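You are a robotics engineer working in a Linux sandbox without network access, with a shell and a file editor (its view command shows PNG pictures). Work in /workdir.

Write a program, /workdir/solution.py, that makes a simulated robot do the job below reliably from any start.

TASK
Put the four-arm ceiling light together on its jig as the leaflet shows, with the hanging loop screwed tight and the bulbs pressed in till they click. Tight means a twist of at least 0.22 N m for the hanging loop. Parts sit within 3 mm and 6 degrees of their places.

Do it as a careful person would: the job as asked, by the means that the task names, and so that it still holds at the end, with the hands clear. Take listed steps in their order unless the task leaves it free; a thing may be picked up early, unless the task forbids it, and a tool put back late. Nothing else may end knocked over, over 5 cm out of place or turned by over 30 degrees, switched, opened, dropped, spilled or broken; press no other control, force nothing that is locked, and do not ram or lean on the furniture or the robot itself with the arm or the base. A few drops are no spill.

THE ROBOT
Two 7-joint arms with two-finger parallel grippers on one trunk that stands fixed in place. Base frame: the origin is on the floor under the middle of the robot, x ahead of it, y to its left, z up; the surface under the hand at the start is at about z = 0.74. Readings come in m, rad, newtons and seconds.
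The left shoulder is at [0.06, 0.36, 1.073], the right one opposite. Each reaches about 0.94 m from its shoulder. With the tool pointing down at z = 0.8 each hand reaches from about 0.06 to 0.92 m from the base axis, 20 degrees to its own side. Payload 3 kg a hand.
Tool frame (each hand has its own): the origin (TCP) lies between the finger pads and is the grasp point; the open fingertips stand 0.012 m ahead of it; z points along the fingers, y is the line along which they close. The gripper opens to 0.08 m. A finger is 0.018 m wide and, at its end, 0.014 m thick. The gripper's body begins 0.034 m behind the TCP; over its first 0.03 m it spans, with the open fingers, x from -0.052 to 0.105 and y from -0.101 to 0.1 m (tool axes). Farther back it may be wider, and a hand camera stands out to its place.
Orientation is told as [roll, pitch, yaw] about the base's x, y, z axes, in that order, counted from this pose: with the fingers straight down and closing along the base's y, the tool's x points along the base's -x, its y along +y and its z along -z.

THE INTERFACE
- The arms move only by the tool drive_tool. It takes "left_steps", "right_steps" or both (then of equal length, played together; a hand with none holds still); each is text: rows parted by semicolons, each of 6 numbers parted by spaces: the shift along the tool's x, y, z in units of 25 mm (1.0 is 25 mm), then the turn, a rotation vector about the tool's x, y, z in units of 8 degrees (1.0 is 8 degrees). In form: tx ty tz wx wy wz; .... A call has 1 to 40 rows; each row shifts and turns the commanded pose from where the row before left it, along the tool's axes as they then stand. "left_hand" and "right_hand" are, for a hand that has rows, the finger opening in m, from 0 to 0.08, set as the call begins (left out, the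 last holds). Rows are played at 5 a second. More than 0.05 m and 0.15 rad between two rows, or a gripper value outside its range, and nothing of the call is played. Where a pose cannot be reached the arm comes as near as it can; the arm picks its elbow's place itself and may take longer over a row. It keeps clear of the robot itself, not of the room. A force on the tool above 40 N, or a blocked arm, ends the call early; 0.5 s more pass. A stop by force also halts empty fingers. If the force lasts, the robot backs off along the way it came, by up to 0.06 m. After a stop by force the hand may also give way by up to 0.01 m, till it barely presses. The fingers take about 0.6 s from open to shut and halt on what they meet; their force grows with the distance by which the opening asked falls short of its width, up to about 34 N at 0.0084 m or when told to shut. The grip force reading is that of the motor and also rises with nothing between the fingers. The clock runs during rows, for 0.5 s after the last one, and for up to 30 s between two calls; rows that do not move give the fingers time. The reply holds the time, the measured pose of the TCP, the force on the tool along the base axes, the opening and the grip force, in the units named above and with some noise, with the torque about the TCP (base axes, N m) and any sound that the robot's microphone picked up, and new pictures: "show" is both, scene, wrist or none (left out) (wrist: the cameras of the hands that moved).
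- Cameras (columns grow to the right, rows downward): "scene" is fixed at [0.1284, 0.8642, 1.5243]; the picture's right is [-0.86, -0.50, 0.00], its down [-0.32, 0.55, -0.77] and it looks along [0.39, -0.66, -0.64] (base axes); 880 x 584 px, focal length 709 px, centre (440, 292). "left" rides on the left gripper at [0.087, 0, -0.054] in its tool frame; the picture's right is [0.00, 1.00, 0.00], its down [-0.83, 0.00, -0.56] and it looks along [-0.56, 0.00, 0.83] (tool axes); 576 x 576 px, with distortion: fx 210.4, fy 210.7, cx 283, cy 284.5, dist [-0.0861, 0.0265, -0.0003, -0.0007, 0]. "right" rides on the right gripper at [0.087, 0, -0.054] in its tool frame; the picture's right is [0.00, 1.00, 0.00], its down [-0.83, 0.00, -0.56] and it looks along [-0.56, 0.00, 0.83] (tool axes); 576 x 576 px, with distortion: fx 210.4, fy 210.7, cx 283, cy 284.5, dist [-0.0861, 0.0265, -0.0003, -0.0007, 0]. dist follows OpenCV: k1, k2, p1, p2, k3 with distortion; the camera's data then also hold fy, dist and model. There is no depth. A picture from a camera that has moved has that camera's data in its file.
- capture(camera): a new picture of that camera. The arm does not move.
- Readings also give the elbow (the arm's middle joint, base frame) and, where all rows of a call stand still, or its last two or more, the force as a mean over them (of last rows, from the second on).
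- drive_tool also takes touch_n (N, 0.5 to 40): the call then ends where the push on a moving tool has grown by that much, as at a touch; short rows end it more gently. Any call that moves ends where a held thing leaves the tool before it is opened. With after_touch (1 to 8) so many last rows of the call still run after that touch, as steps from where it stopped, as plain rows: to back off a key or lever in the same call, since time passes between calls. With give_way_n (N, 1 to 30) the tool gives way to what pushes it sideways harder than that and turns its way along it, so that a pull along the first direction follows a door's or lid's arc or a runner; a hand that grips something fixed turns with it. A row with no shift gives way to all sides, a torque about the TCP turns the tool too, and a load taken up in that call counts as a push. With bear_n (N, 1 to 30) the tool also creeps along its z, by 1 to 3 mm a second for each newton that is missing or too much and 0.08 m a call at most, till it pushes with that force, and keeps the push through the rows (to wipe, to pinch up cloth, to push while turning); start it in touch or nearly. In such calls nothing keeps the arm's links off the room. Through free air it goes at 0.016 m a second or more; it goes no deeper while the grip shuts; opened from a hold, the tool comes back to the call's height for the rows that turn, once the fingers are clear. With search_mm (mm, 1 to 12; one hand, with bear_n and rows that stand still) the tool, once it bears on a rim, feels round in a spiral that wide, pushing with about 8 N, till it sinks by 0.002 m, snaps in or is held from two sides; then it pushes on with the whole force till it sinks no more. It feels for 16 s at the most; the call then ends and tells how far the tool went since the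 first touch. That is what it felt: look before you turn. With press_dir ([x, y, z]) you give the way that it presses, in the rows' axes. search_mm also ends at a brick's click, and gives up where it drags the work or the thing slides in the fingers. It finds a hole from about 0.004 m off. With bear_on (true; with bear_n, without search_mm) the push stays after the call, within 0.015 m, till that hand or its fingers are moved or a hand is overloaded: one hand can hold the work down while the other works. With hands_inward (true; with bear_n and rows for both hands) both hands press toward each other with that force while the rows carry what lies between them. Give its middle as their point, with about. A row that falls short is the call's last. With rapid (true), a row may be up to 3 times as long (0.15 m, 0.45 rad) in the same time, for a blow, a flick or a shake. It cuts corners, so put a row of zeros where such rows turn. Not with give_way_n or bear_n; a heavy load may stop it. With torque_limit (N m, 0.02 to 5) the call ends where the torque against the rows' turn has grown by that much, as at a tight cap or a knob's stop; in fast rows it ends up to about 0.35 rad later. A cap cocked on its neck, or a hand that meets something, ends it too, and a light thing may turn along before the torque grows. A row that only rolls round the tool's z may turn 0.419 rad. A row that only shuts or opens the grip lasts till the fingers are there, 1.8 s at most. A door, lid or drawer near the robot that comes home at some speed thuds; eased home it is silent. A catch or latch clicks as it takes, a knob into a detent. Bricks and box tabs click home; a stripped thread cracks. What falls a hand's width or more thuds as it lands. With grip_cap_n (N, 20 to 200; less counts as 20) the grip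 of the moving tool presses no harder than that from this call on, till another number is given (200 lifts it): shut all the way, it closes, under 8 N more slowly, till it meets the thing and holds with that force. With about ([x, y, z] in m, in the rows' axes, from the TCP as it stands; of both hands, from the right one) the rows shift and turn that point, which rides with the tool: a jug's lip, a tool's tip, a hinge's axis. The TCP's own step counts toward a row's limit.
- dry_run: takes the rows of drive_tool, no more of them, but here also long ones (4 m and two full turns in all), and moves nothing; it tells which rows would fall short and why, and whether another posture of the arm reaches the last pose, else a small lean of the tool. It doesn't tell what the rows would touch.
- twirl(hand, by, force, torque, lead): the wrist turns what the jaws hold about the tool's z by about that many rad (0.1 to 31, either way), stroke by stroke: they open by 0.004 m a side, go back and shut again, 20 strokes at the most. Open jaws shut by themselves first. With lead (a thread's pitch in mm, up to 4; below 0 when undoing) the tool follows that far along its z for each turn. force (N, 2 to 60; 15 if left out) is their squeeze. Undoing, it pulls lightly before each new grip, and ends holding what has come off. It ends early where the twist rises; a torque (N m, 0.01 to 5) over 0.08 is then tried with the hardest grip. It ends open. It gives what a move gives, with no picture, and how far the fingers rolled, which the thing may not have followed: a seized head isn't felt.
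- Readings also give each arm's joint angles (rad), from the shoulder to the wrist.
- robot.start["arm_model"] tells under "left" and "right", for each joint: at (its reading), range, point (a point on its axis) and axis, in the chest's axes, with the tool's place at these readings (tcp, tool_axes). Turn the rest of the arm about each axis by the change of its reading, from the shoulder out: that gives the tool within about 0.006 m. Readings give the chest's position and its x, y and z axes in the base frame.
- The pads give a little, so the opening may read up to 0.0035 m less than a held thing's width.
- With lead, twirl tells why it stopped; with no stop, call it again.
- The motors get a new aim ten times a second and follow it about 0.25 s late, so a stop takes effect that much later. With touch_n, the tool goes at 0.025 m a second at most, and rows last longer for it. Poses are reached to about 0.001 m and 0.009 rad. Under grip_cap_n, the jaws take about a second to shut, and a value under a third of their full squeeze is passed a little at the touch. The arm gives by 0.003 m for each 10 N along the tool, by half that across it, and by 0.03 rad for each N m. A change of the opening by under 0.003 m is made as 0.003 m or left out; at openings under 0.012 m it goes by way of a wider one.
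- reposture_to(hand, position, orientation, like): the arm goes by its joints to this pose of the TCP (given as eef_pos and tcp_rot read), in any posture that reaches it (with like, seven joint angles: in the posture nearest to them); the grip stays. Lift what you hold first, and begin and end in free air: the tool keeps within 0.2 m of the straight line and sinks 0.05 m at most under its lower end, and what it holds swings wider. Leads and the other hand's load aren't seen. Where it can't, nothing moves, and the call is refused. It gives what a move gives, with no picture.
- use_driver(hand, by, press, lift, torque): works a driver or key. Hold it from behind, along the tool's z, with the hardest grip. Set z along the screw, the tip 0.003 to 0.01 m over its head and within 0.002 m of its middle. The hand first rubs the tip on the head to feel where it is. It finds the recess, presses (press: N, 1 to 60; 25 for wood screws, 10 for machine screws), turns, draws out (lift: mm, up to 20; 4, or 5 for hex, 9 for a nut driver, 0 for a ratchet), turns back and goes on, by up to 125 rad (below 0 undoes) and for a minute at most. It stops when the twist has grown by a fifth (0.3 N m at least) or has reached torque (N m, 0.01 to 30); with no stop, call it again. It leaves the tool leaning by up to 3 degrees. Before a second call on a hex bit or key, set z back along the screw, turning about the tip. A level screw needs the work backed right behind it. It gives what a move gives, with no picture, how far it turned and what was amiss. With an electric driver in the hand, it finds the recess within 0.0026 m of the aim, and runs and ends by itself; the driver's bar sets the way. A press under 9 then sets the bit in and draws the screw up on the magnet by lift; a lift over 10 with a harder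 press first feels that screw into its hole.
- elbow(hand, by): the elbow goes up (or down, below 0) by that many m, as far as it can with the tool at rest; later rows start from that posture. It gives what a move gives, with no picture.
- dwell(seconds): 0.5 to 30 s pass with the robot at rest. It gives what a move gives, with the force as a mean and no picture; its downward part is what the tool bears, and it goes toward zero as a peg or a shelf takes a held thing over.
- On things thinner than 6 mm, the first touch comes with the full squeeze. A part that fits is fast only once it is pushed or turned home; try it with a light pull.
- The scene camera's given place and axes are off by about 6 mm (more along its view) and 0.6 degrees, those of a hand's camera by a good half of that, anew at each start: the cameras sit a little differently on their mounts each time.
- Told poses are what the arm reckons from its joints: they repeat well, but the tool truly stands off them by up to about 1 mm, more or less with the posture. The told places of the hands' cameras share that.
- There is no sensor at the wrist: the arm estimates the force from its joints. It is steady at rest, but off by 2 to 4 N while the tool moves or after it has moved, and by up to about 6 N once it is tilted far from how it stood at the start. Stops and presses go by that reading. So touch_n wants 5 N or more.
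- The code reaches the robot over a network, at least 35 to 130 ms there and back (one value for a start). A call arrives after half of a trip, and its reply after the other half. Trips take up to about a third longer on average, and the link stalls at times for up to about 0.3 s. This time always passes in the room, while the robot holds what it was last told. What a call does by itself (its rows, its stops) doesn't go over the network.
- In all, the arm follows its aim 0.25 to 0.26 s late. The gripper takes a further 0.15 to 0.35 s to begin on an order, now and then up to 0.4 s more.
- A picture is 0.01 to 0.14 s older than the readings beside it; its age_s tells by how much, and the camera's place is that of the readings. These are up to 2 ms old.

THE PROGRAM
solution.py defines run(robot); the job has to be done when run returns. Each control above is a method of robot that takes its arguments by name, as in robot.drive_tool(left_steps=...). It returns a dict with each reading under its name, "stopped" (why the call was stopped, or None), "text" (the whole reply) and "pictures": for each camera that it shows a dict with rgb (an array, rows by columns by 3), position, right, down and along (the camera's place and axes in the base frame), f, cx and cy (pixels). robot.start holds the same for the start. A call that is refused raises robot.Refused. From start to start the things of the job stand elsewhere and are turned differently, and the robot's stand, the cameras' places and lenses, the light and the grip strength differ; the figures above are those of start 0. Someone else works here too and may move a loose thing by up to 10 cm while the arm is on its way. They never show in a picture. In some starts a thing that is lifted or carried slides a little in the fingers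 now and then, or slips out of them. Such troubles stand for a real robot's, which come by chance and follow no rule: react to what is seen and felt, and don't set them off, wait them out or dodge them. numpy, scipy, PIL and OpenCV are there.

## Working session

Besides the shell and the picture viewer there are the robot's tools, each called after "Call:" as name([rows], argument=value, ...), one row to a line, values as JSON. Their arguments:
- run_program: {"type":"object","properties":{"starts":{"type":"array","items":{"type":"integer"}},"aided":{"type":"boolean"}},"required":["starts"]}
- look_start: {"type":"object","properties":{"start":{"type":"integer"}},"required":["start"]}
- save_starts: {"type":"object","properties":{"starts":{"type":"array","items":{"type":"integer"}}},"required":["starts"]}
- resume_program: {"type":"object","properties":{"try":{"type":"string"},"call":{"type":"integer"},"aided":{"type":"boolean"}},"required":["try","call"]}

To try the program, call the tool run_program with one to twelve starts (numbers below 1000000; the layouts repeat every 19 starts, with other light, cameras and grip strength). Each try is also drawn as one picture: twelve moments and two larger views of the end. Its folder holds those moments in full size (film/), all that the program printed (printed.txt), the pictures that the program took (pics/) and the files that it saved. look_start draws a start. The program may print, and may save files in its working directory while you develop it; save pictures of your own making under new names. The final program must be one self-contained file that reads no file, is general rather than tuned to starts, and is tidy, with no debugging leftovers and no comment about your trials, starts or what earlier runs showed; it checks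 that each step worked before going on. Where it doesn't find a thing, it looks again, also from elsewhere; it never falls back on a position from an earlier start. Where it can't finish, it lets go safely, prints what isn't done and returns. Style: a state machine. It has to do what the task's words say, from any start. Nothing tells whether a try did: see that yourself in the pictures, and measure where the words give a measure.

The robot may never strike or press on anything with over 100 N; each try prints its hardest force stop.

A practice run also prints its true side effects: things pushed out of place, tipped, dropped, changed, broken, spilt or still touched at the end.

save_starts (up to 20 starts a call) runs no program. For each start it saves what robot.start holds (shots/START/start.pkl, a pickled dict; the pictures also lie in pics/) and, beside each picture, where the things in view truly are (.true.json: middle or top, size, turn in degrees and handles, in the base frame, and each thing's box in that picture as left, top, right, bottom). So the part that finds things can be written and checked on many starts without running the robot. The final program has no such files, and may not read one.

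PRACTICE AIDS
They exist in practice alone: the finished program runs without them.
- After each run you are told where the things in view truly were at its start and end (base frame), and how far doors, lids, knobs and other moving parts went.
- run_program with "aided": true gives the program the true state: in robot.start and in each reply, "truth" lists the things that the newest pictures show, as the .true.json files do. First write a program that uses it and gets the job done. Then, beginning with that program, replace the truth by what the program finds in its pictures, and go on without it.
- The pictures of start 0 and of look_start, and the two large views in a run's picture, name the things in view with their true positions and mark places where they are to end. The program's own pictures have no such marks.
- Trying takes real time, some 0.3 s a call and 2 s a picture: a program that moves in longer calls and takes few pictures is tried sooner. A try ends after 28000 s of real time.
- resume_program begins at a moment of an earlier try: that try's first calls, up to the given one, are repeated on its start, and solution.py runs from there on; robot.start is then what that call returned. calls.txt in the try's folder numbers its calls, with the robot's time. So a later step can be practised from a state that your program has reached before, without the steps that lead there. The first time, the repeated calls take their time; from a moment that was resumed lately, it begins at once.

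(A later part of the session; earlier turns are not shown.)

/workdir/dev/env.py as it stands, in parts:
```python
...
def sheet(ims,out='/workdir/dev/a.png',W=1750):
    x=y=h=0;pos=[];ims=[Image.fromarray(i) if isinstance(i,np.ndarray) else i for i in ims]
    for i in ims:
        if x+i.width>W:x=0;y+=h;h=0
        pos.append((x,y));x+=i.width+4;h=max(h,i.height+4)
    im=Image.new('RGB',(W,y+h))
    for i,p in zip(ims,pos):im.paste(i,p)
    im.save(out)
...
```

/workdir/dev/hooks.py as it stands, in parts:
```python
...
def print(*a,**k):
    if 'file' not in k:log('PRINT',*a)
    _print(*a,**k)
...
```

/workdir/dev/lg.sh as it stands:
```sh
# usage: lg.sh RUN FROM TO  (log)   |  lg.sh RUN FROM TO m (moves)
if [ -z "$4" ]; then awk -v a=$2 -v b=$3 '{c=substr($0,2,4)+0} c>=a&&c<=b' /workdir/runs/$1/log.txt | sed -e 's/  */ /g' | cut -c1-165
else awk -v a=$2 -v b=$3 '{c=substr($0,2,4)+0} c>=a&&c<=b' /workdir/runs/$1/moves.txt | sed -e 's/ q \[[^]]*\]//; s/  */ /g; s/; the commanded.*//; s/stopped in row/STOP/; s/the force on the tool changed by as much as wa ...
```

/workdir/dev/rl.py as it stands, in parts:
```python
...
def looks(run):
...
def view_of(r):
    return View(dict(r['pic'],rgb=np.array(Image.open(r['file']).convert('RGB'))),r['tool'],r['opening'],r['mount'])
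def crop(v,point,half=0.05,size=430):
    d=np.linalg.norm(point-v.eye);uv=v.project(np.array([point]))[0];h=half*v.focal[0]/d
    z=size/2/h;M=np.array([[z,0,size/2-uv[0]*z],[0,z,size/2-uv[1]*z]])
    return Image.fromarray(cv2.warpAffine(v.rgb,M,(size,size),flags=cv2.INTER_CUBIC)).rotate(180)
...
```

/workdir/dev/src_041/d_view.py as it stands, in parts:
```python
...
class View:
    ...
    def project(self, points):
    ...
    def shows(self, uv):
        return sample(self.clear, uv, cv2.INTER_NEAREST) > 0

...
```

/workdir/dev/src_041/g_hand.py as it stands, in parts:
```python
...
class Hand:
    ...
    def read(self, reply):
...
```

```bash
cd /workdir && sh dev/lg.sh 042_start99 425 700 | head -90; echo ------; sh dev/lg.sh 042_start106 315 700 | head -120
```

```text
[ 427 1308] settle [1.2 0.8 0.5] [-0.2 0.2 -0.1]
[ 427 1308] support TUBE [ 815.9 -378.5 760.6] 0.67 ERR [-1.1 -0.5 0.5] tilt 0.0/0
[ 427 1308] GRASP
[ 429 1313] lower gap 0.8 xy [ 0.3 -0.1] F [ 0.1 -0.9 0.4] 
[ 430 1314] grip w 23.0
[ 431 1315] CARRY
[ 435 1322] PRINT injected drop TUBE [ 729.2 -262.7 817.5]
[ 435 1322] ROUTE FAILED right [568.5 212.5 902.7] the held thing left the tool
[ 436 1324] PRINT The candle tube slipped out of the fingers.
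[ 437 1325] SEARCH
[ 439 1331] settle [-0.8 -0.5 0.4] [ 0.1 -0.1 -0.1]
[ 441 1337] settle [ 0.5 -0. -0.1] [-0. -0.1 0.1]
[ 443 1343] settle [ 0.2 -0.5 0. ] [ 0.1 -0.1 -0. ]
[ 443 1343] support RACK [ 719.7 -255.5 747. ] 0.44 
[ 443 1343] support BULB [ 752.2 -164.7 752.1] 0.59 ERR [275.4 48.3 0.2] tilt 91.8/94
[ 443 1343] support TUBE [ 866.4 -208.6 760.6] 0.58 ERR [-0.6 -0.6 0.5] tilt 0.0/0
[ 443 1343] NOTE tumbled TUBE 3 None cpu 4
[ 446 1360] settle [ 0.7 1. -0.3] [-0.1 -0.1 0.1]
[ 449 1372] settle [-0.9 0. -0.2] [-0.1 0.1 -0.1]
[ 452 1384] settle [ 1. 0.2 -0.2] [ 0.1 0.1 -0.1]
[ 452 1384] support RACK [ 719.7 -255.5 747. ] 0.44 
[ 452 1384] support SLEEVE [ 749.7 -491.3 815. ] 0.41 
[ 452 1384] support BULB [484.9 -79.8 752.1] 0.54 ERR [-0.2 -1. 0.1] tilt 93.3/94
[ 452 1384] support BULB [ 477.8 -213.5 752.6] 0.55 ERR [ 0.8 -0.1 0.7] tilt 93.9/94
[ 452 1384] support BULB [ 752.3 -164.7 752. ] 0.63 ERR [275.4 48.3 0.1] tilt 91.9/94
[ 452 1384] support TUBE [ 866.4 -208.6 760.6] 0.58 ERR [-0.6 -0.6 0.5] tilt 0.0/0
[ 452 1384] support TUBE [717.9 -24.8 760.6] 0.6 ERR [-0.1 0.2 0.5] tilt 0.0/0
[ 452 1384] NOTE tumbled TUBE 6 (array([ 833.7, -566.8, 751.7]), np.float64(0.32), 'ERR [ 86.8 -280.7 -22.4] tilt 80.1/0') cpu 3
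[ 452 1384] missing {'TUBE': 1} cal 2 cpu 10.2
[ 452 1384] SEARCH
[ 455 1405] settle [-2.3 -0.5 0.7] [ 0.1 -0.1 -0.2]
[ 457 1413] settle [ 0.3 0.4 -0.5] [-0.2 -0. -0.1]
[ 459 1419] settle [ 0.5 -0. 0.8] [-0.1 -0.1 -0. ]
[ 459 1419] support SLEEVE [ 749.6 -490.6 815. ] 0.4 
[ 459 1419] NOTE tumbled TUBE 3 None cpu 4
[ 461 1433] settle [-0.2 -0.1 -0.2] [-0.1 -0.3 -0. ]
[ 464 1444] settle [-0.3 -0.3 0.2] [-0.2 -0.1 0.3]
[ 466 1452] settle [-0.1 -0.2 0.3] [-0.3 -0.1 0.1]
[ 466 1452] support SLEEVE [ 749.7 -490. 815. ] 0.41 
[ 466 1452] NOTE tumbled TUBE 6 None cpu 4
[ 466 1452] missing {'TUBE': 1} cal 2 cpu 11.0
[ 466 1452] SURVEY
[ 468 1466] settle [ 0.1 -0.1 -0.8] [ 0. -0.2 0. ]
[ 470 1474] settle [-0.3 -0.3 0.5] [ 0. -0.2 0. ]
[ 472 1481] settle [ 0.4 0.6 -0.3] [ 0. 0.1 -0.1]
[ 474 1486] settle [ 0. -0.4 0.1] [-0.1 -0.3 0. ]
[ 477 1498] settle [0.7 0.1 0. ] [-0.1 -0.1 -0.2]
[ 479 1504] settle [-1.1 -0.1 -0.5] [-0.2 -0.1 -0.1]
[ 482 1517] settle [0.1 0.7 0.2] [ 0.1 0.1 -0.2]
[ 484 1526] settle [0.3 0.2 0.2] [-0. -0.2 -0.1]
[ 488 1546] settle [-0.3 0.3 -0.3] [-0. -0.4 -0.2]
[ 490 1554] settle [ 0.8 -0.5 0. ] [ 0.2 -0.1 -0.2]
[ 492 1561] settle [ 0.2 -0.2 0.2] [-0.2 0.1 -0.1]
[ 494 1566] settle [ 0.5 -0.2 -0.1] [0.1 0.2 0.3]
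[ 497 1578] settle [-0.6 0.4 -1. ] [ 0.3 0.1 -0.2]
[ 499 1584] settle [ 0.4 -0.7 0.1] [ 0.3 -0. -0.3]
[ 502 1598] settle [ 0.2 -0.4 0.2] [-0.1 -0.2 -0.2]
[ 504 1606] settle [-0.5 0.5 -0.2] [-0.1 0.2 0.1]
[ 504 1606] support RACK [ 720.3 -255.5 747. ] 0.55 
[ 504 1606] support SLEEVE [ 750.1 -491.2 815. ] 0.48 
[ 504 1606] support ARM [599.5 181.8 812.5] 0.75 ERR [-0.5 1.8 0.5] tilt 0.2/0 dyaw -0.1
[ 504 1606] support ARM [699. 80.1 812.9] 0.46 ERR [-1. 1.1 0.9] tilt 0.4/0 dyaw 0.3
[ 504 1606] support ARM [700. 181.1 812.2] 0.72 ERR [0. 1.1 0.2] tilt 0.4/0 dyaw -0.4
[ 504 1606] support COLUMN [649.2 130.7 841.7] 0.66 ERR [-0.8 1.7 0.7] tilt 0.1/0
[ 504 1606] support DISH [568.3 213.6 811. ] 0.64 ERR [-0.7 1.6 -0.1] tilt 1.0/0
[ 504 1606] support DISH [568. 50.8 810.8] 0.59 ERR [ 0. 0.8 -0.4] tilt 0.9/0
[ 504 1606] support BULB [485.3 -79.6 752.4] 0.59 ERR [ 0.2 -0.7 0.4] tilt 94.0/94
[ 504 1606] support BULB [ 477.8 -213.4 752.8] 0.54 ERR [0.8 0. 0.9] tilt 94.5/94
[ 504 1606] support BULB [ 428.1 -138.4 751.3] 0.52 ERR [-0.1 -0.2 -0.7] tilt 93.2/94
[ 504 1606] support BULB [ 752.9 -164.7 752.2] 0.63 ERR [276. 48.3 0.2] tilt 90.8/94
[ 504 1606] support TUBE [730.9 49.5 829. ] 0.55 ERR [-0.2 2.5 -0.1] tilt 0.6/0
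[ 504 1606] support TUBE [ 866.2 -208.7 760.6] 0.51 ERR [-0.8 -0.7 0.5] tilt 0.0/0
[ 504 1606] support TUBE [717.5 -22.6 760.6] 0.49 ERR [-0.5 2.4 0.5] tilt 0.0/0
[ 504 1606] support ARM [598.3 82.3 812.8] 0.83 ERR [-0.8 2.2 0.8] tilt 0.9/0 dyaw -0.2
[ 504 1606] support LOOP [649.1 131.5 907.6] 0.67 
[ 504 1606] support DISH [730.6 49. 811.1] 0.51 ERR [-0.4 2. -0. ] tilt 0.5/0
[ 504 1606] support DISH [731.5 211.8 810.9] 0.65 ERR [-0.4 1.8 -0.2] tilt 0.2/0
[ 504 1606] hint TUBE [807.8 217.1 760.6] 0.34
[ 504 1606] hint TUBE [777.4 332.4 750.5] 0.33
[ 504 1606] NOTE tumbled TUBE 16 (array([ 823.4, -581.8, 749.6]), np.float64(0.38), 'ERR [ 76.3 -295.7 -24.4] tilt 86.3/0') cpu 6
[ 504 1606] missing {'TUBE': 1} cal 2 cpu 16.4
[ 504 1606] JIG [649.9 131.5 817.1] 0.64 tilt 0
[ 504 1606] RACK [ 720.3 -255.5 747. ] 0.60 tilt 0
[ 504 1606] SLEEVE [ 750.1 -491.2 815. ] 0.51 tilt 0
[ 504 1606] ARM [599.5 181.8 812.5] 0.75 tilt 0
[ 504 1606] ARM [699. 80.1 812.9] 0.75 tilt 0
[ 504 1606] ARM [700. 181.1 812.2] 0.73 tilt 0
[ 504 1606] COLUMN [649.2 130.7 841.7] 0.75 tilt 0
[ 504 1606] DISH [568.3 213.6 811. ] 0.61 tilt 1
[ 504 1606] DISH [568. 50.8 810.8] 0.50 tilt 1
------
[ 316 952] settle [-0.5 -1.3 0.1] [-0.2 0.2 -0.1]
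[ 316 952] support DISH [380.1 299.9 747.1] 0.6 ERR [0.1 0.9 0. ] tilt 0.0/0
[ 316 952] GRASP
[ 318 957] lower gap 0.9 xy [-0.3 0.3] F [ 0.8 -0.3 4. ] 
[ 319 958] grip w 57.0
[ 320 960] CARRY
[ 324 972] PRINT injected drop DISH [564.3 69.1 884.7]
[ 324 972] ROUTE FAILED right [567.8 61.2 885.8] the held thing left the tool
[ 325 973] PRINT The dish slipped out of the fingers.
[ 326 974] SEARCH
[ 328 980] settle [-0.1 -0.1 1. ] [ 0. -0.3 0.1]
[ 330 989] settle [-1. 0.2 -0.8] [-0.1 -0.1 -0.3]
[ 332 998] settle [ 0.2 -0.1 0.9] [ 0.1 -0. -0. ]
[ 332 998] support ARM [699.8 -69.3 811.8] 0.77 ERR [-0.1 0.7 -0.2] tilt 0.3/0 dyaw -0.5
[ 332 998] support ARM [700.4 30.9 811.8] 0.72 ERR [ 0.4 0.9 -0.2] tilt 0.1/0 dyaw -0.3
[ 332 998] support ARM [599.3 31.2 812.7] 0.66 ERR [-0.7 1.2 0.7] tilt 0.7/0 dyaw -0.1
[ 332 998] support COLUMN [650.7 -19.2 841.3] 0.65 ERR [0.7 0.8 0.3] tilt 0.1/0
[ 332 998] support DISH [440.2 79.9 747.1] 0.62 ERR [-0.8 0.9 0. ] tilt 0.0/0
[ 332 998] support LOOP [650.7 -18.8 907.7] 0.62 
[ 332 998] support ARM [599. -69.1 812.3] 0.69 ERR [-1. 0.9 0.3] tilt 0.3/0 dyaw 0.5
[ 332 998] NOTE tumbled DISH 3 (array([564.7, 87.7, 766.1]), np.float64(0.6), 'ERR [-0.2 0.6 -0.9] tilt 77.1/77') cpu 5
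[ 332 998] missing {} cal 2 cpu 7.9
[ 332 998] CHOOSE
[ 332 998] MOVE right DISH [440.2 79.9 747.1] cost 1.1 along 17 aside 0 skew 0 pitch 20 open 71 yaw 0 -> ASIDE [380. 260. 740.] cpu 1.2
[ 332 998] APPROACH
[ 334 1012] settle [-0.1 -0. -0.4] [ 0.2 -0. -0.2]
[ 334 1012] support DISH [439.4 80.1 747.1] 0.7 ERR [-1.6 1.1 0. ] tilt 0.0/0
[ 334 1012] GRASP
[ 336 1017] lower gap 0.4 xy [ 0.1 -0.1] F [ 1. -0.9 1.8] 
[ 337 1019] grip w 56.7
[ 338 1020] CARRY
[ 339 1026] SET_DOWN
[ 340 1027] settle [-0. 0. -0.2] [-0.1 -0. 0. ]
[ 340 1027] hold True sup 0.64 moved [-0.2 0.8 -0.1] [-0.5 0. 0. ] ERR [-0.8 0.7 -0.2] tilt 0.4/0
[ 342 1031] lower gap 3.9 xy [ 0.2 -0.6] F [-3. -1.1 3.1] stop
[ 345 1035] settle [-0.8 -0.6 0.2] [-0. -0.3 0. ]
[ 345 1035] support DISH [379.9 259.2 747.1] 0.71 ERR [-1.1 0.2 0. ] tilt 0.0/0
[ 345 1035] CHOOSE
[ 345 1035] MOVE right DISH [379.9 259.2 747.1] cost 0.4 along 17 aside 0 skew 0 pitch 0 open 71 yaw -135 -> SEAT [ 730.4 -101.2 804. ] cpu 1.2
[ 345 1035] APPROACH
[ 348 1047] settle [ 0.5 0.7 -0.2] [0.2 0. 0.1]
[ 348 1047] support DISH [381.5 259.6 747.1] 0.6 ERR [0.5 0.6 0. ] tilt 0.0/0
[ 348 1047] GRASP
[ 350 1053] lower gap 0.5 xy [-0.2 -0.3] F [-0.9 -0.1 1.3] 
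[ 351 1054] grip w 57.0
[ 352 1056] CARRY
[ 356 1063] PRINT injected drop DISH [415.9 151.7 794.3]
[ 356 1063] ROUTE FAILED right [ 730.3 -101. 885.6] the held thing left the tool
[ 357 1065] PRINT The dish slipped out of the fingers.
[ 358 1066] SEARCH
[ 360 1071] settle [-0.1 0.2 1.1] [-0.1 -0.2 0.1]
[ 362 1077] settle [-0. 0. 0.1] [-0.1 -0.1 0.2]
[ 364 1082] settle [0.4 0.4 0.1] [0. 0.2 0.1]
[ 364 1082] support DISH [565.1 87.3 766.6] 0.67 ERR [ 0.1 0.2 -0.4] tilt 76.6/77
[ 364 1082] NOTE found DISH [409.4 173. 747.1] 0.63 ERR [-0.6 -0. 0. ] tilt 0.0/0
[ 364 1082] missing {} cal 2 cpu 1.0
[ 364 1082] CHOOSE
[ 364 1082] MOVE right DISH [ 718.8 -286.4 747.1] cost 0.4 along 17 aside 0 skew 0 pitch 0 open 71 yaw 75 -> SEAT [ 730.4 -101.2 804. ] cpu 0.5
[ 364 1082] APPROACH
[ 367 1095] settle [-0.7 0.2 0.4] [ 0. 0.1 -0.1]
[ 367 1095] support DISH [ 718.7 -286.7 747.1] 0.71 ERR [-0.3 0.3 0. ] tilt 0.0/0
[ 367 1095] support TUBE [ 733.5 -190.1 760.6] 0.59 ERR [-0.6 -0.1 0.5] tilt 0.0/0
[ 367 1095] GRASP
[ 369 1101] lower gap 0.6 xy [ 0.8 -0.6] F [ 0.7 -1.3 1.8] 
[ 370 1103] grip w 55.5
[ 371 1104] CARRY
[ 372 1110] INSERT
[ 373 1111] settle [ 0.4 -0.8 0.4] [-0.2 0.2 -0.2]
[ 373 1111] hold True sup 0.53 moved [ 0.1 -0.5 0.3] [0.4 0.1 0. ] ERR [ 0.2 0.3 -0.9] tilt 0.2/0
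[ 373 1111] seat sup 0.73 moved [ 0.3 0.6 -0. ] [0. 0. 0.1] [ 730.7 -100.6 804. ]
[ 374 1113] lower gap -0.3 xy [0.1 0. ] F [-0.7 -0.4 0.9] 
[ 375 1114] settle [ 0.1 0. -0.1] [ 0.1 -0.2 -0. ]
[ 375 1114] hold True sup 0.50 moved [-0.1 -0.2 0.1] [ 0.1 -0.2 -0. ] ERR [-0.1 0.6 -0.2] tilt 0.3/0
[ 375 1114] seat sup 0.67 moved [ 0.6 0.5 -0. ] [0. 0. 0.2] [ 731. -100.7 804. ]
[ 376 1116] lower gap 0.1 xy [-0.1 0.1] F [-0.8 0.2 1.3] 
[ 377 1120] lower gap 3.6 xy [0.6 0.2] F [0.6 0.1 6.6] 
[ 377 1120] RELEASE
[ 380 1124] settle [-0.2 0. 0.1] [ 0.2 -0.1 0. ]
[ 380 1124] seat sup 0.76 moved [0.4 0.7 0. ] [0. 0. 0.2] [ 730.9 -100.4 804. ]
[ 380 1124] support DISH [ 731.4 -100.3 810.6] 0.68 ERR [-0.6 0.7 -0.6] tilt 0.4/0
[ 380 1124] CHOOSE
[ 380 1124] MOVE right DISH [ 630.8 -201.5 747.1] cost 0.6 along 17 aside 0 skew 0 pitch 20 open 71 yaw 0 -> SEAT [567.7 61.4 804. ] cpu 0.4
[ 380 1124] APPROACH
[ 382 1133] settle [ 0.6 -0.4 0.2] [-0.1 0.2 0.3]
[ 382 1133] support DISH [ 630.1 -201.2 747.1] 0.76 ERR [-0.9 0.8 0. ] tilt 0.0/0
[ 382 1133] support BULB [ 554.8 -187.1 752.4] 0.71 ERR [-0.6 1. 0.5] tilt 94.8/94
[ 382 1133] GRASP
[ 384 1138] lower gap 0.6 xy [-0.2 1.1] F [0.2 0. 3.3] 
[ 385 1139] grip w 56.1
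[ 386 1140] CARRY
[ 387 1149] INSERT
[ 388 1150] settle [-0. 1. 0.7] [-0. -0.2 -0.1]
[ 388 1150] hold True sup 0.56 moved [-0. -0.2 -0.2] [-0.2 -0.5 -0. ] ERR [-0. 0.4 -0.1] tilt 0.5/0
[ 388 1150] seat sup 0.75 moved [ 0.1 -0.6 -0. ] [0. 0. 0.2] [567.8 60.8 804. ]
[ 389 1152] lower gap 0.2 xy [-0. 0.2] F [-0.3 0.3 3.2] 
[ 390 1153] settle [-0. 0.2 0.2] [ 0.1 -0.3 -0.1]
[ 390 1153] hold True sup 0.57 moved [-0.4 0.1 0. ] [-0.2 0.2 0. ] ERR [-0.2 0.4 0. ] tilt 0.2/0
[ 390 1153] seat sup 0.70 moved [ 0.2 -0.2 -0. ] [0. 0. 0.1] [567.9 61.2 804. ]
[ 391 1155] lower gap -0.1 xy [-0.2 -0. ] F [-0.7 -1. 3.7] 
[ 392 1159] lower gap 3.8 xy [0.5 0.4] F [ 0.1 -0.5 8.2] 
[ 392 1159] RELEASE
[ 395 1162] settle [-0.2 -0.6 -0.5] [ 0.1 -0.1 -0.1]
[ 395 1162] seat sup 0.77 moved [ 0.3 -0.6 -0.1] [0. 0. 0.1] [568.1 60.8 803.9]
[ 395 1162] support DISH [568.6 61. 810.9] 0.67 ERR [-0.4 -0. -0.2] tilt 0.1/0
[ 395 1162] CHOOSE
[ 395 1162] MOVE right DISH [409.4 173. 747.1] cost 0.5 along 17 aside 0 skew 0 pitch 0 open 71 yaw -135 -> SEAT [ 567.8 -101.2 804. ] cpu 0.7
[ 395 1162] APPROACH
[ 397 1173] settle [-0.1 0. 0.7] [-0. 0.3 0. ]
[ 397 1173] support DISH [410.1 173.6 747.1] 0.61 ERR [0.1 0.6 0. ] tilt 0.0/0
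[ 397 1173] GRASP
[ 399 1178] lower gap 0.6 xy [0.3 0.1] F [-0.8 -0.6 2. ] 
[ 400 1180] grip w 56.4
[ 401 1181] CARRY
[ 402 1189] INSERT
[ 403 1190] settle [1. 0.1 0.6] [ 0. -0.2 0.1]
[ 403 1190] hold True sup 0.48 moved [-0.2 -0.3 0.3] [-0. -0.1 -0. ] ERR [ 0.6 1.1 -0.7] tilt 0.2/0
[ 403 1190] seat sup 0.68 moved [ 1.2 1.4 -0.1] [ 0. 0. -0.3] [569. -99.8 803.9]
[ 404 1192] lower gap 0.1 xy [0.2 0.2] F [-0.8 -0.7 1.6] 
[ 405 1193] settle [0.2 0.2 0.1] [-0. -0.2 -0. ]
[ 405 1193] hold True sup 0.48 moved [-0.2 0.3 -0. ] [-0.2 -0.1 0. ] ERR [ 0.2 1. -0.9] tilt 0.3/0
```

```bash
cd /workdir && cat dev/v6.py dev/t44.py; cat dev/hooks.py | head -150
```

```text
exec(open('/workdir/dev/rl.py').read())
ims=[]
L=looks('036_start84');p=np.array([.7504,.0306,.905])
for c in (340,342,347,349,351,353):
    if c in L: ims.append(crop(view_of(L[c]),p,0.06,400))
sheet(ims,W=1220)
# false matches on empty seats
exec(open('/workdir/dev/rl.py').read())
cv2.setNumThreads(1)
for run in sys.argv[1:]:
    L=looks(run);log_=open(f'/workdir/runs/{run}/log.txt').read().split('\n')
    st=[(int(l[1:5]),l.split()[-1]) for l in log_ if l.endswith(('SEARCH','SURVEY','CHOOSE','FINISH'))]
    spans=[(a,b) for (a,s),(b,_) in zip(st,st[1:]) if s in('SEARCH','SURVEY') and b>a]
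    for a,c in spans:
        try:job,state,call=ck(run,c)
        except Exception as e:continue
        b=job.bench;vs=[view_of(L[k]) for k in L if a<k<=c and L[k]['file']]
        if b is None or not vs:continue
        out=[]
        for shape in ORDER:
            seats=[s for s in b.open_seats(shape) if s.under is None or s.under.part]
            spots=[apply(s.place,shape.middle)+Z*ENTRY[shape]/2 for s in seats]
            f=tumbled_near(vs,shape,spots,b.things)
            if f:out.append((NAMES[shape],round(max(t.score for t in f),2)))
        print(run,a,c,len(vs),out,flush=True)
# ---- dev hooks: logging and checkpoints (not part of the final program)
import pickle,os,time,io,traceback,resource
np.set_printoptions(precision=1,suppress=True,linewidth=220)
DEV=dict(call=0,t=0.0,truth=[],job=None,f=None,t0=time.time(),looks={})
SHAPES=dict(JIG=JIG,RACK=RACK,SLEEVE=SLEEVE,ARM=ARM,COLUMN=COLUMN,LOOP=LOOP,DISH=DISH,TUBE=TUBE,BULB=BULB)
SN={v:k for k,v in SHAPES.items()}
def log(*a):
    if DEV['f'] is None:DEV['f']=open('log.txt','a')
    print(f"[{DEV['call']:4d} {DEV['t']:6.0f}]",*a,file=DEV['f'],flush=True)
def statics():
    S={('shape',k):v for k,v in SHAPES.items()}
    S.update({('rest',i):r for i,r in enumerate(RESTS)});S.update({('up',SN[k]):r for k,r in UPRIGHT.items()})
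    S.update({('tum',SN[k]):r for k,r in TUMBLED.items()})
    S.update({('state',s.name):s for s in State})
    return S
def dump(obj,robot):
    ids={id(v):k for k,v in statics().items()};ids[id(robot)]=('robot',0)
    class P(pickle.Pickler):
        def persistent_id(s,o):
            if isinstance(o,type) and globals().get(o.__name__) is o:return ('class',o.__name__)
            if isinstance(o,dict) and 'pictures' in o:return ('reply',0)
            return ids.get(id(o))
    b=io.BytesIO();P(b,2).dump(obj);return __import__('zlib').compress(b.getvalue(),1)
def load(data,robot):
    S=statics();S['robot',0]=robot;S['reply',0]=robot.start if robot else {}
    class U(pickle.Unpickler):
        def persistent_load(s,k):return globals()[k[1]] if k[0]=='class' else S[tuple(k)]
    return U(io.BytesIO(__import__('zlib').decompress(data))).load()
class Spy:
    def __init__(s,robot):s._r=robot;s.start=robot.start;s.Refused=robot.Refused
    def __getattr__(s,name):
        def call(**k):
            try:r=getattr(s._r,name)(**k)
            except s.Refused as e:
                log('REFUSED',name,e);raise
            DEV['call']+=1;DEV['t']=r['time']
            if r.get('pictures'):DEV['truth']=r.get('truth',[])
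            extra=[l for l in r['text'].split('\n') if l and not l.startswith(('stops so','left_','right_','time','chest','left joints','right joints','picture'))]
            side=k.get('hand') or ('left' if 'left_steps' in k else 'right')
            opts={a:(np.round(b,4).tolist() if not isinstance(b,str) else b) for a,b in k.items() if not a.endswith('_steps')}
            n=len(k.get(side+'_steps','').split(';'))
            with open('moves.txt','a') as f:
                print(f"[{DEV['call']:4d} {DEV['t']:6.1f}]",name[:5],side[0],n,opts,'->',np.array(r[side+'_eef_pos'])*1e3,np.degrees(r[side+'_tcp_rot']),'F',np.array(r.get(side+'_mean force',r[side+'_wrist_force'])),'T',r[side+'_torque'],'w',round(r[side+'_width']*1e3,1),'q',r[side+'_joint angles'],extra or '',file=f)
            if extra and not any('as much as was asked' in e for e in extra):log('   !',[e[:150] for e in extra])
            return r
        return call
def true_centre(shape,place):
    return apply(place,{ARM:np.array([-.04375,0,.0375]),BULB:Z*.028,COLUMN:Z*.0425,DISH:Z*.007,TUBE:Z*.0205}.get(shape,shape.middle))
def vs_truth(shape,place):
    key={ARM:'arm',BULB:'bulb',COLUMN:'column',DISH:'dish',TUBE:'tube',LOOP:'loop'}.get(shape)
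    c=true_centre(shape,place);T=[t for t in DEV['truth'] if key and key in t['name']]
    if not T:return ''
    t=min(T,key=lambda t:np.linalg.norm(t['centre']-c))
    s=f"ERR {(c-t['centre'])*1e3} tilt {math.degrees(angle_between(place[:3,2],Z)):.1f}/{t['tilt']}"
    if shape is ARM:s+=f" dyaw {math.degrees(wrap(heading(place[:3,0])-t['yaw']*DEG)):.1f}"
    return s
def wrapm(cls,name,after):
    f=getattr(cls,name)
    def g(s,*a,**k):
        r=f(s,*a,**k);after(s,r,*a,**k);return r
    setattr(cls,name,g)
def _look(h,v):
    R=v.told[:3,:3]
    with open('looks.pkl','ab') as f:
        pickle.dump(dict(call=DEV['call'],side=h.side,pic=dict(position=v.told[:3,3],right=R[:,0],down=R[:,1],along=R[:,2],f=v.focal[0],fy=v.focal[1],cx=v.centre[0],cy=v.centre[1],dist=v.lens),tool=v.tool,opening=v.opening,mount=h.mount,truth=DEV['truth']),f)
wrapm(Hand,'look',_look)
_settle=Hand.settle
def settle(h):
    e=(h.tool-h.aim)[:3,3]*1e3;r=np.degrees(turn_vector(h.tool[:3,:3]@h.aim[:3,:3].T))
    log('    settle',e,r)
    _settle(h)
Hand.settle=settle
wrapm(Job,'tighten',lambda j,r:log('  NOTE tight',j.bench.loop_seat.fast,'idle',j.idle_twist))
wrapm(Bench,'support',lambda b,r,t,*a,**k:log('    support',SN[t.shape],t.middle*1e3,None if r is None else round(r,2),vs_truth(t.shape,t.place)))
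_measure=measure
def measure(shape,place,views,ways,*a,**k):
    r=_measure(shape,place,views,ways,*a,**k);DEV['last']=(r[1],(r[0]-place)[:3,3]*1e3,np.degrees(turn_vector(r[0][:3,:3]@place[:3,:3].T)))
    return r
def last():return 'sup %.2f moved %s %s'%DEV['last']
wrapm(Job,'measure_hold',lambda j,r,v,*a:log('    hold',r,last(),vs_truth(j.move.thing.shape,v.tool@j.hold)))
wrapm(Job,'measure_seat',lambda j,r,seat,*a:log('    seat',last(),None if r is None else r[:3,3]*1e3))
wrapm(Hand,'lower',lambda h,r,tool,*a,**k:log('    lower gap %.1f'%(r*1e3),'xy',(h.tool-tool)[:2,3]*1e3,'F',h.force,'stop' if h.stopped else ''))
wrapm(Hand,'grip',lambda h,r,o:o==0 and log('    grip w %.1f'%(h.width*1e3)))
wrapm(Job,'follow_route',lambda j,r,h,end,*a,**k:r or log('    ROUTE FAILED',h.side,end[:3,3]*1e3,h.stopped))
def describe(m):
    if m.thing is None:return 'no move'
    g=m.grip
    if isinstance(g,Drag):return f'{m.hand.side} {SN[m.thing.shape]} {m.thing.middle*1e3} cost {m.cost:.1f} DRAG z {m.tool[2,:3].round(2).tolist()} by {(m.goal-m.thing.place)[:2,3]*1e3}'
    if isinstance(g,Pinch):return f'{m.hand.side} {SN[m.thing.shape]} {m.thing.middle*1e3} cost {m.cost:.1f} PINCH {g.point*1e3} z {m.tool[2,:3].round(2).tolist()} -> ASIDE {m.goal[:3,3]*1e3} {m.goal[2,2]:.2f} {m.taker and m.taker.side}'
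    return f"{m.hand.side} {SN[m.thing.shape]} {m.thing.middle*1e3} cost {m.cost:.1f} along {g.point[2]*1e3:.0f} aside {g.aside*1e3:.0f} skew {g.skew/DEG:.0f} pitch {g.pitch/DEG:.0f} open {g.opening*1e3:.0f} yaw {yaw_of(m.tool)/DEG:.0f} -> {'SEAT' if m.seat else 'ASIDE'} {m.goal[:3,3]*1e3}"
def dev_step(job,state,robot):
    DEV['job']=job
    os.makedirs('ck',exist_ok=True)
    if DEV['call']!=DEV.get('ckcall'):
        DEV['ckcall']=DEV['call'];open(f"ck/{DEV['call']}_{DEV['t']:.1f}.ck",'wb').write(dump((job,state,DEV['call']),robot))
    c=time.process_time();log(state.name)
    return c
def _wrap_state(name):
    f=getattr(Job,name)
    def g(job):
        c=dev_step(job,State[name.upper()],DEV['robot']);DEV['state']=name
        if name=='choose' and (DEV['t']>FAULT.get('until',1e9) or FAULT.get('arms') and job.bench.seats[0].part or FAULT.get('arms') and len(job.bench.open_seats(ARM))<4):return State.DONE
        try:r=f(job)
        except Exception:
            log(traceback.format_exc());raise
        if name=='inspect':log('  INSPECTED')
        if name=='choose' and r is State.APPROACH:log('  MOVE',describe(job.move),'cpu %.1f'%(time.process_time()-c))
        if name in('survey','search') and job.bench:log('  missing',{SN[k]:v for k,v in job.bench.missing().items()},'cal',len(job.calibrated),'cpu %.1f'%(time.process_time()-c))
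        if name in('survey',) and job.bench:
            for t in job.bench.things:log('     ',SN[t.shape],t.middle*1e3,'%.2f'%t.score,'tilt %.0f'%math.degrees(angle_between(t.place[:3,2],Z)))
        return r
    setattr(Job,name,g)
for _s in State:
    if _s is not State.DONE:_wrap_state(_s.name.lower())
FAULT=eval(open('/workdir/dev/faults.txt').read())
_drive=Hand.drive
def drive(h,path,stride=0.04,swing=0.13,**k):
    job=DEV['job']
    if job.hold is not None and h is job.move.hand and stride==0.022 and DEV.get('state')=='carry' and DEV.get('rolled') is not job.move:
        DEV['rolled']=job.move;rng=DEV.setdefault('rng',np.random.default_rng(int(abs(job.bench.jig.place[:2,3].sum())*1e6)+FAULT.get('seed',0)))
        name=SN[job.move.thing.shape];n=DEV.setdefault('drops',collections.Counter())
        poses=stepped([h.aim,*path],stride,swing)
        if rng.random()<FAULT.get(name,0) and n[name]<2 and len(poses)>8:
            n[name]+=1;m=rng.integers(2,min(len(poses)-4,16 if rng.random()<FAULT.get("early",.75) else 999))
            if not _drive(h,poses[1:m],stride=0.023,swing=0.135):return False
            _drive(h,poses[m:m+3],stride=0.023,swing=0.135,opening=h.width+0.02)
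            _drive(h,[],rest=2);_drive(h,[],rest=3,opening=0)
            log('PRINT injected drop',name,h.tool[:3,3]*1e3)
            h.stopped='the held thing left the tool';return False
    return _drive(h,path,stride,swing,**k)
Hand.drive=drive
_push=Job.push_for_click
def push(j,hand,seat):
    if FAULT.get('nopress') and j.hold is not None and j.counts[State.PRESS]%2:
        seat.fast=hand.heard_click;log('PRINT injected no press',seat.fast);return
    _push(j,hand,seat);log('    click',seat.fast,hand.force)
Job.push_for_click=push
_ft=find_tumbled
def find_tumbled(views,shape,*a):
    c=time.process_time();t=_ft(views,shape,*a);log('NOTE tumbled',SN[shape],len(views),t and (t.middle*1e3,round(t.score,2),vs_truth(shape,t.place)),'cpu %.0f'%(time.process_time()-c));return t
_find=find
def find(views,wanted,low,high,known=()):
    r=_find(views,wanted,low,high,known)
    for t in r[1][:4]:log('    hint',SN[t.shape],t.middle*1e3,round(t.score,2))
    for t in r[0] if len(known)>1 else []:log('NOTE found',SN[t.shape],t.middle*1e3,round(t.score,2),vs_truth(t.shape,t.place))
    return r
_print=print
def print(*a,**k):
    if 'file' not in k:log('PRINT',*a)
    _print(*a,**k)
```

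```bash
cd /workdir && sh dev/lg.sh 042_start106 408 470 | grep -v settle | head -80; sh dev/lg.sh 042_start106 408 430 m
cat > dev/v8.py <<'E'
exec(open('/workdir/dev/rl.py').read())
ims=[]
L=looks('042_start106');p=np.array([.567,.075,.79])
for c in L:
    if 410<c<450:
        v=view_of(L[c])
        if v.shows(v.project(p[None]))[0] and len(ims)<9: print(c);ims.append(crop(v,p,0.08,400))
sheet(ims,W=1220)
E
python dev/v8.py
```

```text
[ 410 1202] seat sup 0.64 moved [ 1.3 1.7 -0.2] [ 0. 0. -0.2] [569.1 -99.6 803.8]
[ 410 1202] support DISH [569.1 -99.3 811. ] 0.57 ERR [ 0.1 0.7 -0.1] tilt 0.1/0
[ 410 1202] CHOOSE
[ 410 1202] MOVE left DISH [565.1 87.3 766.6] cost 26.7 along 10 aside 0 skew 0 pitch 45 open 71 yaw -247 -> SEAT [730.4 61.5 804. ] cpu 0.7
[ 410 1202] APPROACH
[ 416 1240] support DISH [565.2 86.5 766.5] 0.56 ERR [ 0.2 -0.6 -0.5] tilt 76.9/77
[ 416 1240] GRASP
[ 418 1246] lower gap 1.2 xy [ 0.5 -0.4] F [0.6 1.8 2.4] 
[ 419 1247] grip w 55.5
[ 420 1249] CARRY
[ 422 1262] INSERT
[ 423 1263] hold True sup 0.49 moved [-0.3 -0.2 -0.5] [ 1.2 -0.8 0. ] ERR [-0.1 -2.5 -0.3] tilt 1.0/3
[ 423 1263] seat sup 0.78 moved [ 0.1 -1.2 -0.1] [ 0. 0. -0.2] [730.5 60.3 803.9]
[ 424 1265] lower gap -0.2 xy [ 0.1 -0.3] F [-0.2 1.7 0.3] 
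[ 425 1266] hold True sup 0.59 moved [ 0.1 -0.3 -0.2] [ 1.4 -0.2 -0. ] ERR [-0.4 -1.9 -0.1] tilt 1.2/2
[ 425 1266] seat sup 0.78 moved [ 0.1 -1.6 -0.1] [ 0. 0. -0.3] [730.4 59.9 803.9]
[ 426 1268] lower gap 0.2 xy [0.2 0.3] F [-0.5 1.2 0.8] 
[ 427 1272] lower gap 5.2 xy [0. 0.3] F [0.1 1.8 1.4] stop
[ 427 1272] RELEASE
[ 430 1275] seat sup 0.73 moved [ 0. -1.2 0. ] [ 0. 0. -0.1] [730.4 60.2 804. ]
[ 430 1275] support DISH [730.3 60.5 810.7] 0.59 ERR [-0.7 -1.5 -0.4] tilt 0.4/0
[ 430 1275] CHOOSE
[ 430 1275] MOVE right TUBE [ 562.7 -339.1 760.6] cost 1.0 along 34 aside 0 skew 0 pitch -20 open 38 yaw -195 -> SEAT [ 567.8 -101.2 808. ] cpu 0.7
[ 430 1275] APPROACH
[ 436 1311] support TUBE [ 563.3 -338.9 760.6] 0.73 ERR [0.3 1.1 0.5] tilt 0.0/0
[ 436 1311] support TUBE [ 511.6 -362.9 760.6] 0.71 ERR [0.6 1.1 0.5] tilt 0.0/0
[ 436 1311] support TUBE [ 622. -333.6 760.6] 0.74 ERR [-0. 0.4 0.5] tilt 0.0/0
[ 436 1311] GRASP
[ 438 1316] lower gap 1.0 xy [0.4 0.3] F [-1.3 0.8 2. ] 
[ 439 1317] grip w 22.8
[ 440 1319] CARRY
[ 444 1325] PRINT injected drop TUBE [ 576.8 -254.1 813.1]
[ 444 1325] ROUTE FAILED right [ 567.9 -101.6 903. ] the held thing left the tool
[ 445 1326] PRINT The candle tube slipped out of the fingers.
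[ 446 1327] SEARCH
[ 452 1345] support RACK [ 719.6 -402.9 747. ] 0.44 
[ 452 1345] support DISH [ 731.4 -100.3 810.6] None ERR [-0.6 0.7 -0.6] tilt 0.4/0
[ 452 1345] support BULB [ 446. -138.2 752.5] 0.64 ERR [-0.8 -0.3 0.6] tilt 94.0/94
[ 452 1345] support BULB [ 555.3 -187. 751.2] 0.72 ERR [-0.2 1.1 -0.7] tilt 94.0/94
[ 452 1345] support TUBE [ 510.8 -363.3 760.6] 0.69 ERR [-0.3 0.7 0.5] tilt 0.0/0
[ 452 1345] support TUBE [ 621.9 -333.8 760.6] 0.71 ERR [-0.2 0.2 0.5] tilt 0.0/0
[ 452 1345] support TUBE [ 733.9 -189.2 760.6] 0.71 ERR [-0.1 0.8 0.5] tilt 0.0/0
[ 452 1345] support DISH [567.9 -99.5 811. ] 0.52 ERR [-1.1 0.5 -0.1] tilt 0.1/0
[ 452 1345] NOTE found TUBE [ 597.4 -293.5 751. ] 0.75 ERR [ 0.3 0.5 -1. ] tilt 89.3/90
[ 452 1345] missing {} cal 2 cpu 1.3
[ 452 1345] CHOOSE
[ 452 1345] MOVE right TUBE [ 510.8 -363.3 760.6] cost 0.5 along 34 aside 0 skew 0 pitch 20 open 38 yaw 0 -> SEAT [567.7 61.4 808. ] cpu 0.5
[ 452 1345] APPROACH
[ 454 1352] support TUBE [ 509.9 -362.9 760.6] 0.69 ERR [-1.1 1.1 0.5] tilt 0.0/0
[ 454 1352] GRASP
[ 456 1358] lower gap 0.5 xy [-0.4 -0.1] F [-0.9 -0.9 2.2] 
[ 457 1359] grip w 22.5
[ 458 1360] CARRY
[ 460 1373] INSERT
[ 461 1374] hold True sup 0.71 moved [ 0.1 -0.6 -0. ] [ 0.3 -0.1 -0. ] ERR [-0.1 -0.6 0.4] tilt 0.1/0
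[ 461 1374] seat sup 0.73 moved [ 0.5 -0.5 -0. ] [0. 0. 0.] [568.2 60.9 808. ]
[ 462 1376] lower gap -0.0 xy [0.2 0.8] F [-1.9 0.9 0.1] 
[ 463 1377] hold True sup 0.75 moved [ 0.2 0.4 -0.2] [-0.3 -0.2 -0. ] ERR [ 0.2 -0.5 0.8] tilt 0.3/0
[ 463 1377] seat sup 0.71 moved [ 0.3 -0.5 -0. ] [0. 0. 0.] [568.1 60.9 808. ]
[ 464 1379] lower gap 0.1 xy [ 0.2 -0.7] F [-1.2 1.9 -0.2] 
[ 465 1383] lower gap 0.4 xy [ 0.5 -0.4] F [-1. -0.8 4.5] 
[ 465 1383] RELEASE
[ 468 1386] seat sup 0.70 moved [ 0.2 -0.2 -0. ] [0. 0. 0.1] [567.9 61.2 808. ]
[ 468 1386] support TUBE [567.7 60.5 825.5] 0.67 ERR [-0.3 -0.6 0.4] tilt 0.8/0
[ 468 1386] PRINT The candle tube is not seen on its seat.
[ 468 1386] SEARCH
[ 408 1199.9] r 1 {'right_hand': 0.0714} -> [569.6 -99.4 821.6] [ -0.7 -0.2 -164.9] F [ 1.4 -1.2 1.1] T [0.18, -0.03, 0.15] w 71.4 
[ 409 1201.3] r 4 {} -> [568.7 -99.2 863. ] [ -0.7 -0.2 -164.9] F [ 0.6 -0.1 0.4] T [0.11, -0.12, 0.04] w 71.4 
[ 410 1202.2] r 2 {'show': 'wrist'} -> [568.8 -99.3 862.9] [ -0.7 -0.2 -164.9] F [0.6 0. 0.6] T [0.1, -0.14, 0.04] w 71.4 
[ 411 1211.8] r 40 {} -> [ 538. -433.2 1044.3] [ 0.1 -0.3 97.8] F [ 1.3 -1.1 2.5] T [0.28, -0.13, 0.01] w 71.4 
[ 412 1220.2] r 39 {} -> [ 301.4 -599.6 1151.6] [-0.2 0.1 0.1] F [-0.2 -0.1 1.9] T [0.08, -0.2, 0.07] w 71.4 
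[ 413 1229.2] l 40 {'left_hand': 0.0714} -> [ 556. 365.3 1081.7] [-37.2 7.3 38.6] F [-0.4 2.3 0.4] T [0.02, -0.01, -0.05] w 71.1 
[ 414 1237.7] l 40 {'left_hand': 0.0714} -> [569.9 99.4 919.7] [ -4.4 45.6 107.1] F [0.2 1.9 1.7] T [0.22, 0.26, 0.05] w 71.1 
[ 415 1239.1] l 4 {'left_hand': 0.0714} -> [563. 88.3 838.5] [ -0.4 45.2 112.8] F [0.8 1.7 2. ] T [0.42, 0.07, -0.09] w 71.1 
[ 416 1240.0] l 2 {'show': 'wrist'} -> [562.9 88.6 838.1] [ -0.2 45.1 112.9] F [1.4 1.2 1.3] T [0.36, 0.14, -0.07] w 71.1 
[ 417 1241.3] l 2 {} -> [563.7 88.9 824.9] [ -0.3 45. 110.5] F [1.3 1.1 0.8] T [0.23, 0.24, -0.02] w 71.1 
[ 418 1245.7] l 19 {'touch_n': 7} -> [564.7 88.7 768.4] [ -0.3 45. 110.5] F [0.6 1.8 2.4] T [0.36, 0.23, 0.03] w 71.1 
[ 419 1247.4] l 1 {'left_hand': 0.0} -> [564.7 88.6 768.4] [ -0.2 45. 110.2] F [0.2 1.8 1.8] T [0.3, 0.14, -0.02] w 55.5 
[ 420 1248.7] l 4 {} -> [564.2 89.4 802.6] [ -0.3 45. 110.1] F [-0.1 1.5 -0.7] T [0.1, 0.07, -0.24] w 55.5 
[ 421 1258.1] l 40 {} -> [709.9 129.7 801.5] [-31.1 -22. -11.6] F [-0.2 1.6 0.2] T [0.05, 0.02, -0.08] w 55.5 
[ 422 1261.9] l 16 {} -> [730.6 61.5 879.4] [ 0.6 -31.8 -75.6] F [0.8 1.8 1.1] T [0.09, 0.13, 0.02] w 55.5 
[ 423 1262.8] l 2 {'show': 'wrist'} -> [730.7 61.7 878.7] [ 0.6 -31.8 -75.6] F [0.8 1.9 1.1] T [0.17, 0.06, -0.03] w 55.5 
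[ 424 1265.1] l 8 {'touch_n': 7} -> [730.4 61.1 865.7] [ 1.6 -31.4 -76.1] F [-0.2 1.7 0.3] T [0.06, 0.0, 0.02] w 55.5 
[ 425 1266.0] l 2 {'show': 'wrist'} -> [730.5 61.1 865.8] [ 1.6 -31.4 -76.1] F [-0.1 1.7 0.3] T [0.06, 0.0, 0.01] w 55.5 
[ 426 1267.5] l 4 {'touch_n': 7} -> [730.6 61.2 863. ] [ 2.8 -31. -76.7] F [-0.5 1.2 0.8] T [0.18, -0.07, 0.05] w 55.5 
[ 427 1271.7] l 18 {'touch_n': 7} -> [730.4 61.2 814. ] [ 3. -31.2 -76.8] F [0.1 1.8 1.4] T [0.14, 0.0, 0.07] w 55.5 ["STOP 18 (left hand): touch
[ 428 1272.7] l 1 {'left_hand': 0.0705} -> [730.4 61.1 814. ] [ 3. -31.2 -76.8] F [-0.1 1.6 1.1] T [0.15, -0.02, 0.08] w 70.5 
[ 429 1274.0] l 4 {} -> [730.3 61.2 858.5] [ 2.9 -31.1 -76.7] F [1.2 2.1 0.5] T [0.14, 0.1, -0.17] w 70.5 
[ 430 1274.9] l 2 {'show': 'wrist'} -> [730.5 61.3 858.5] [ 3. -31.2 -76.8] F [1.2 2.1 0.7] T [0.15, 0.12, -0.16] w 70.5 
416
```

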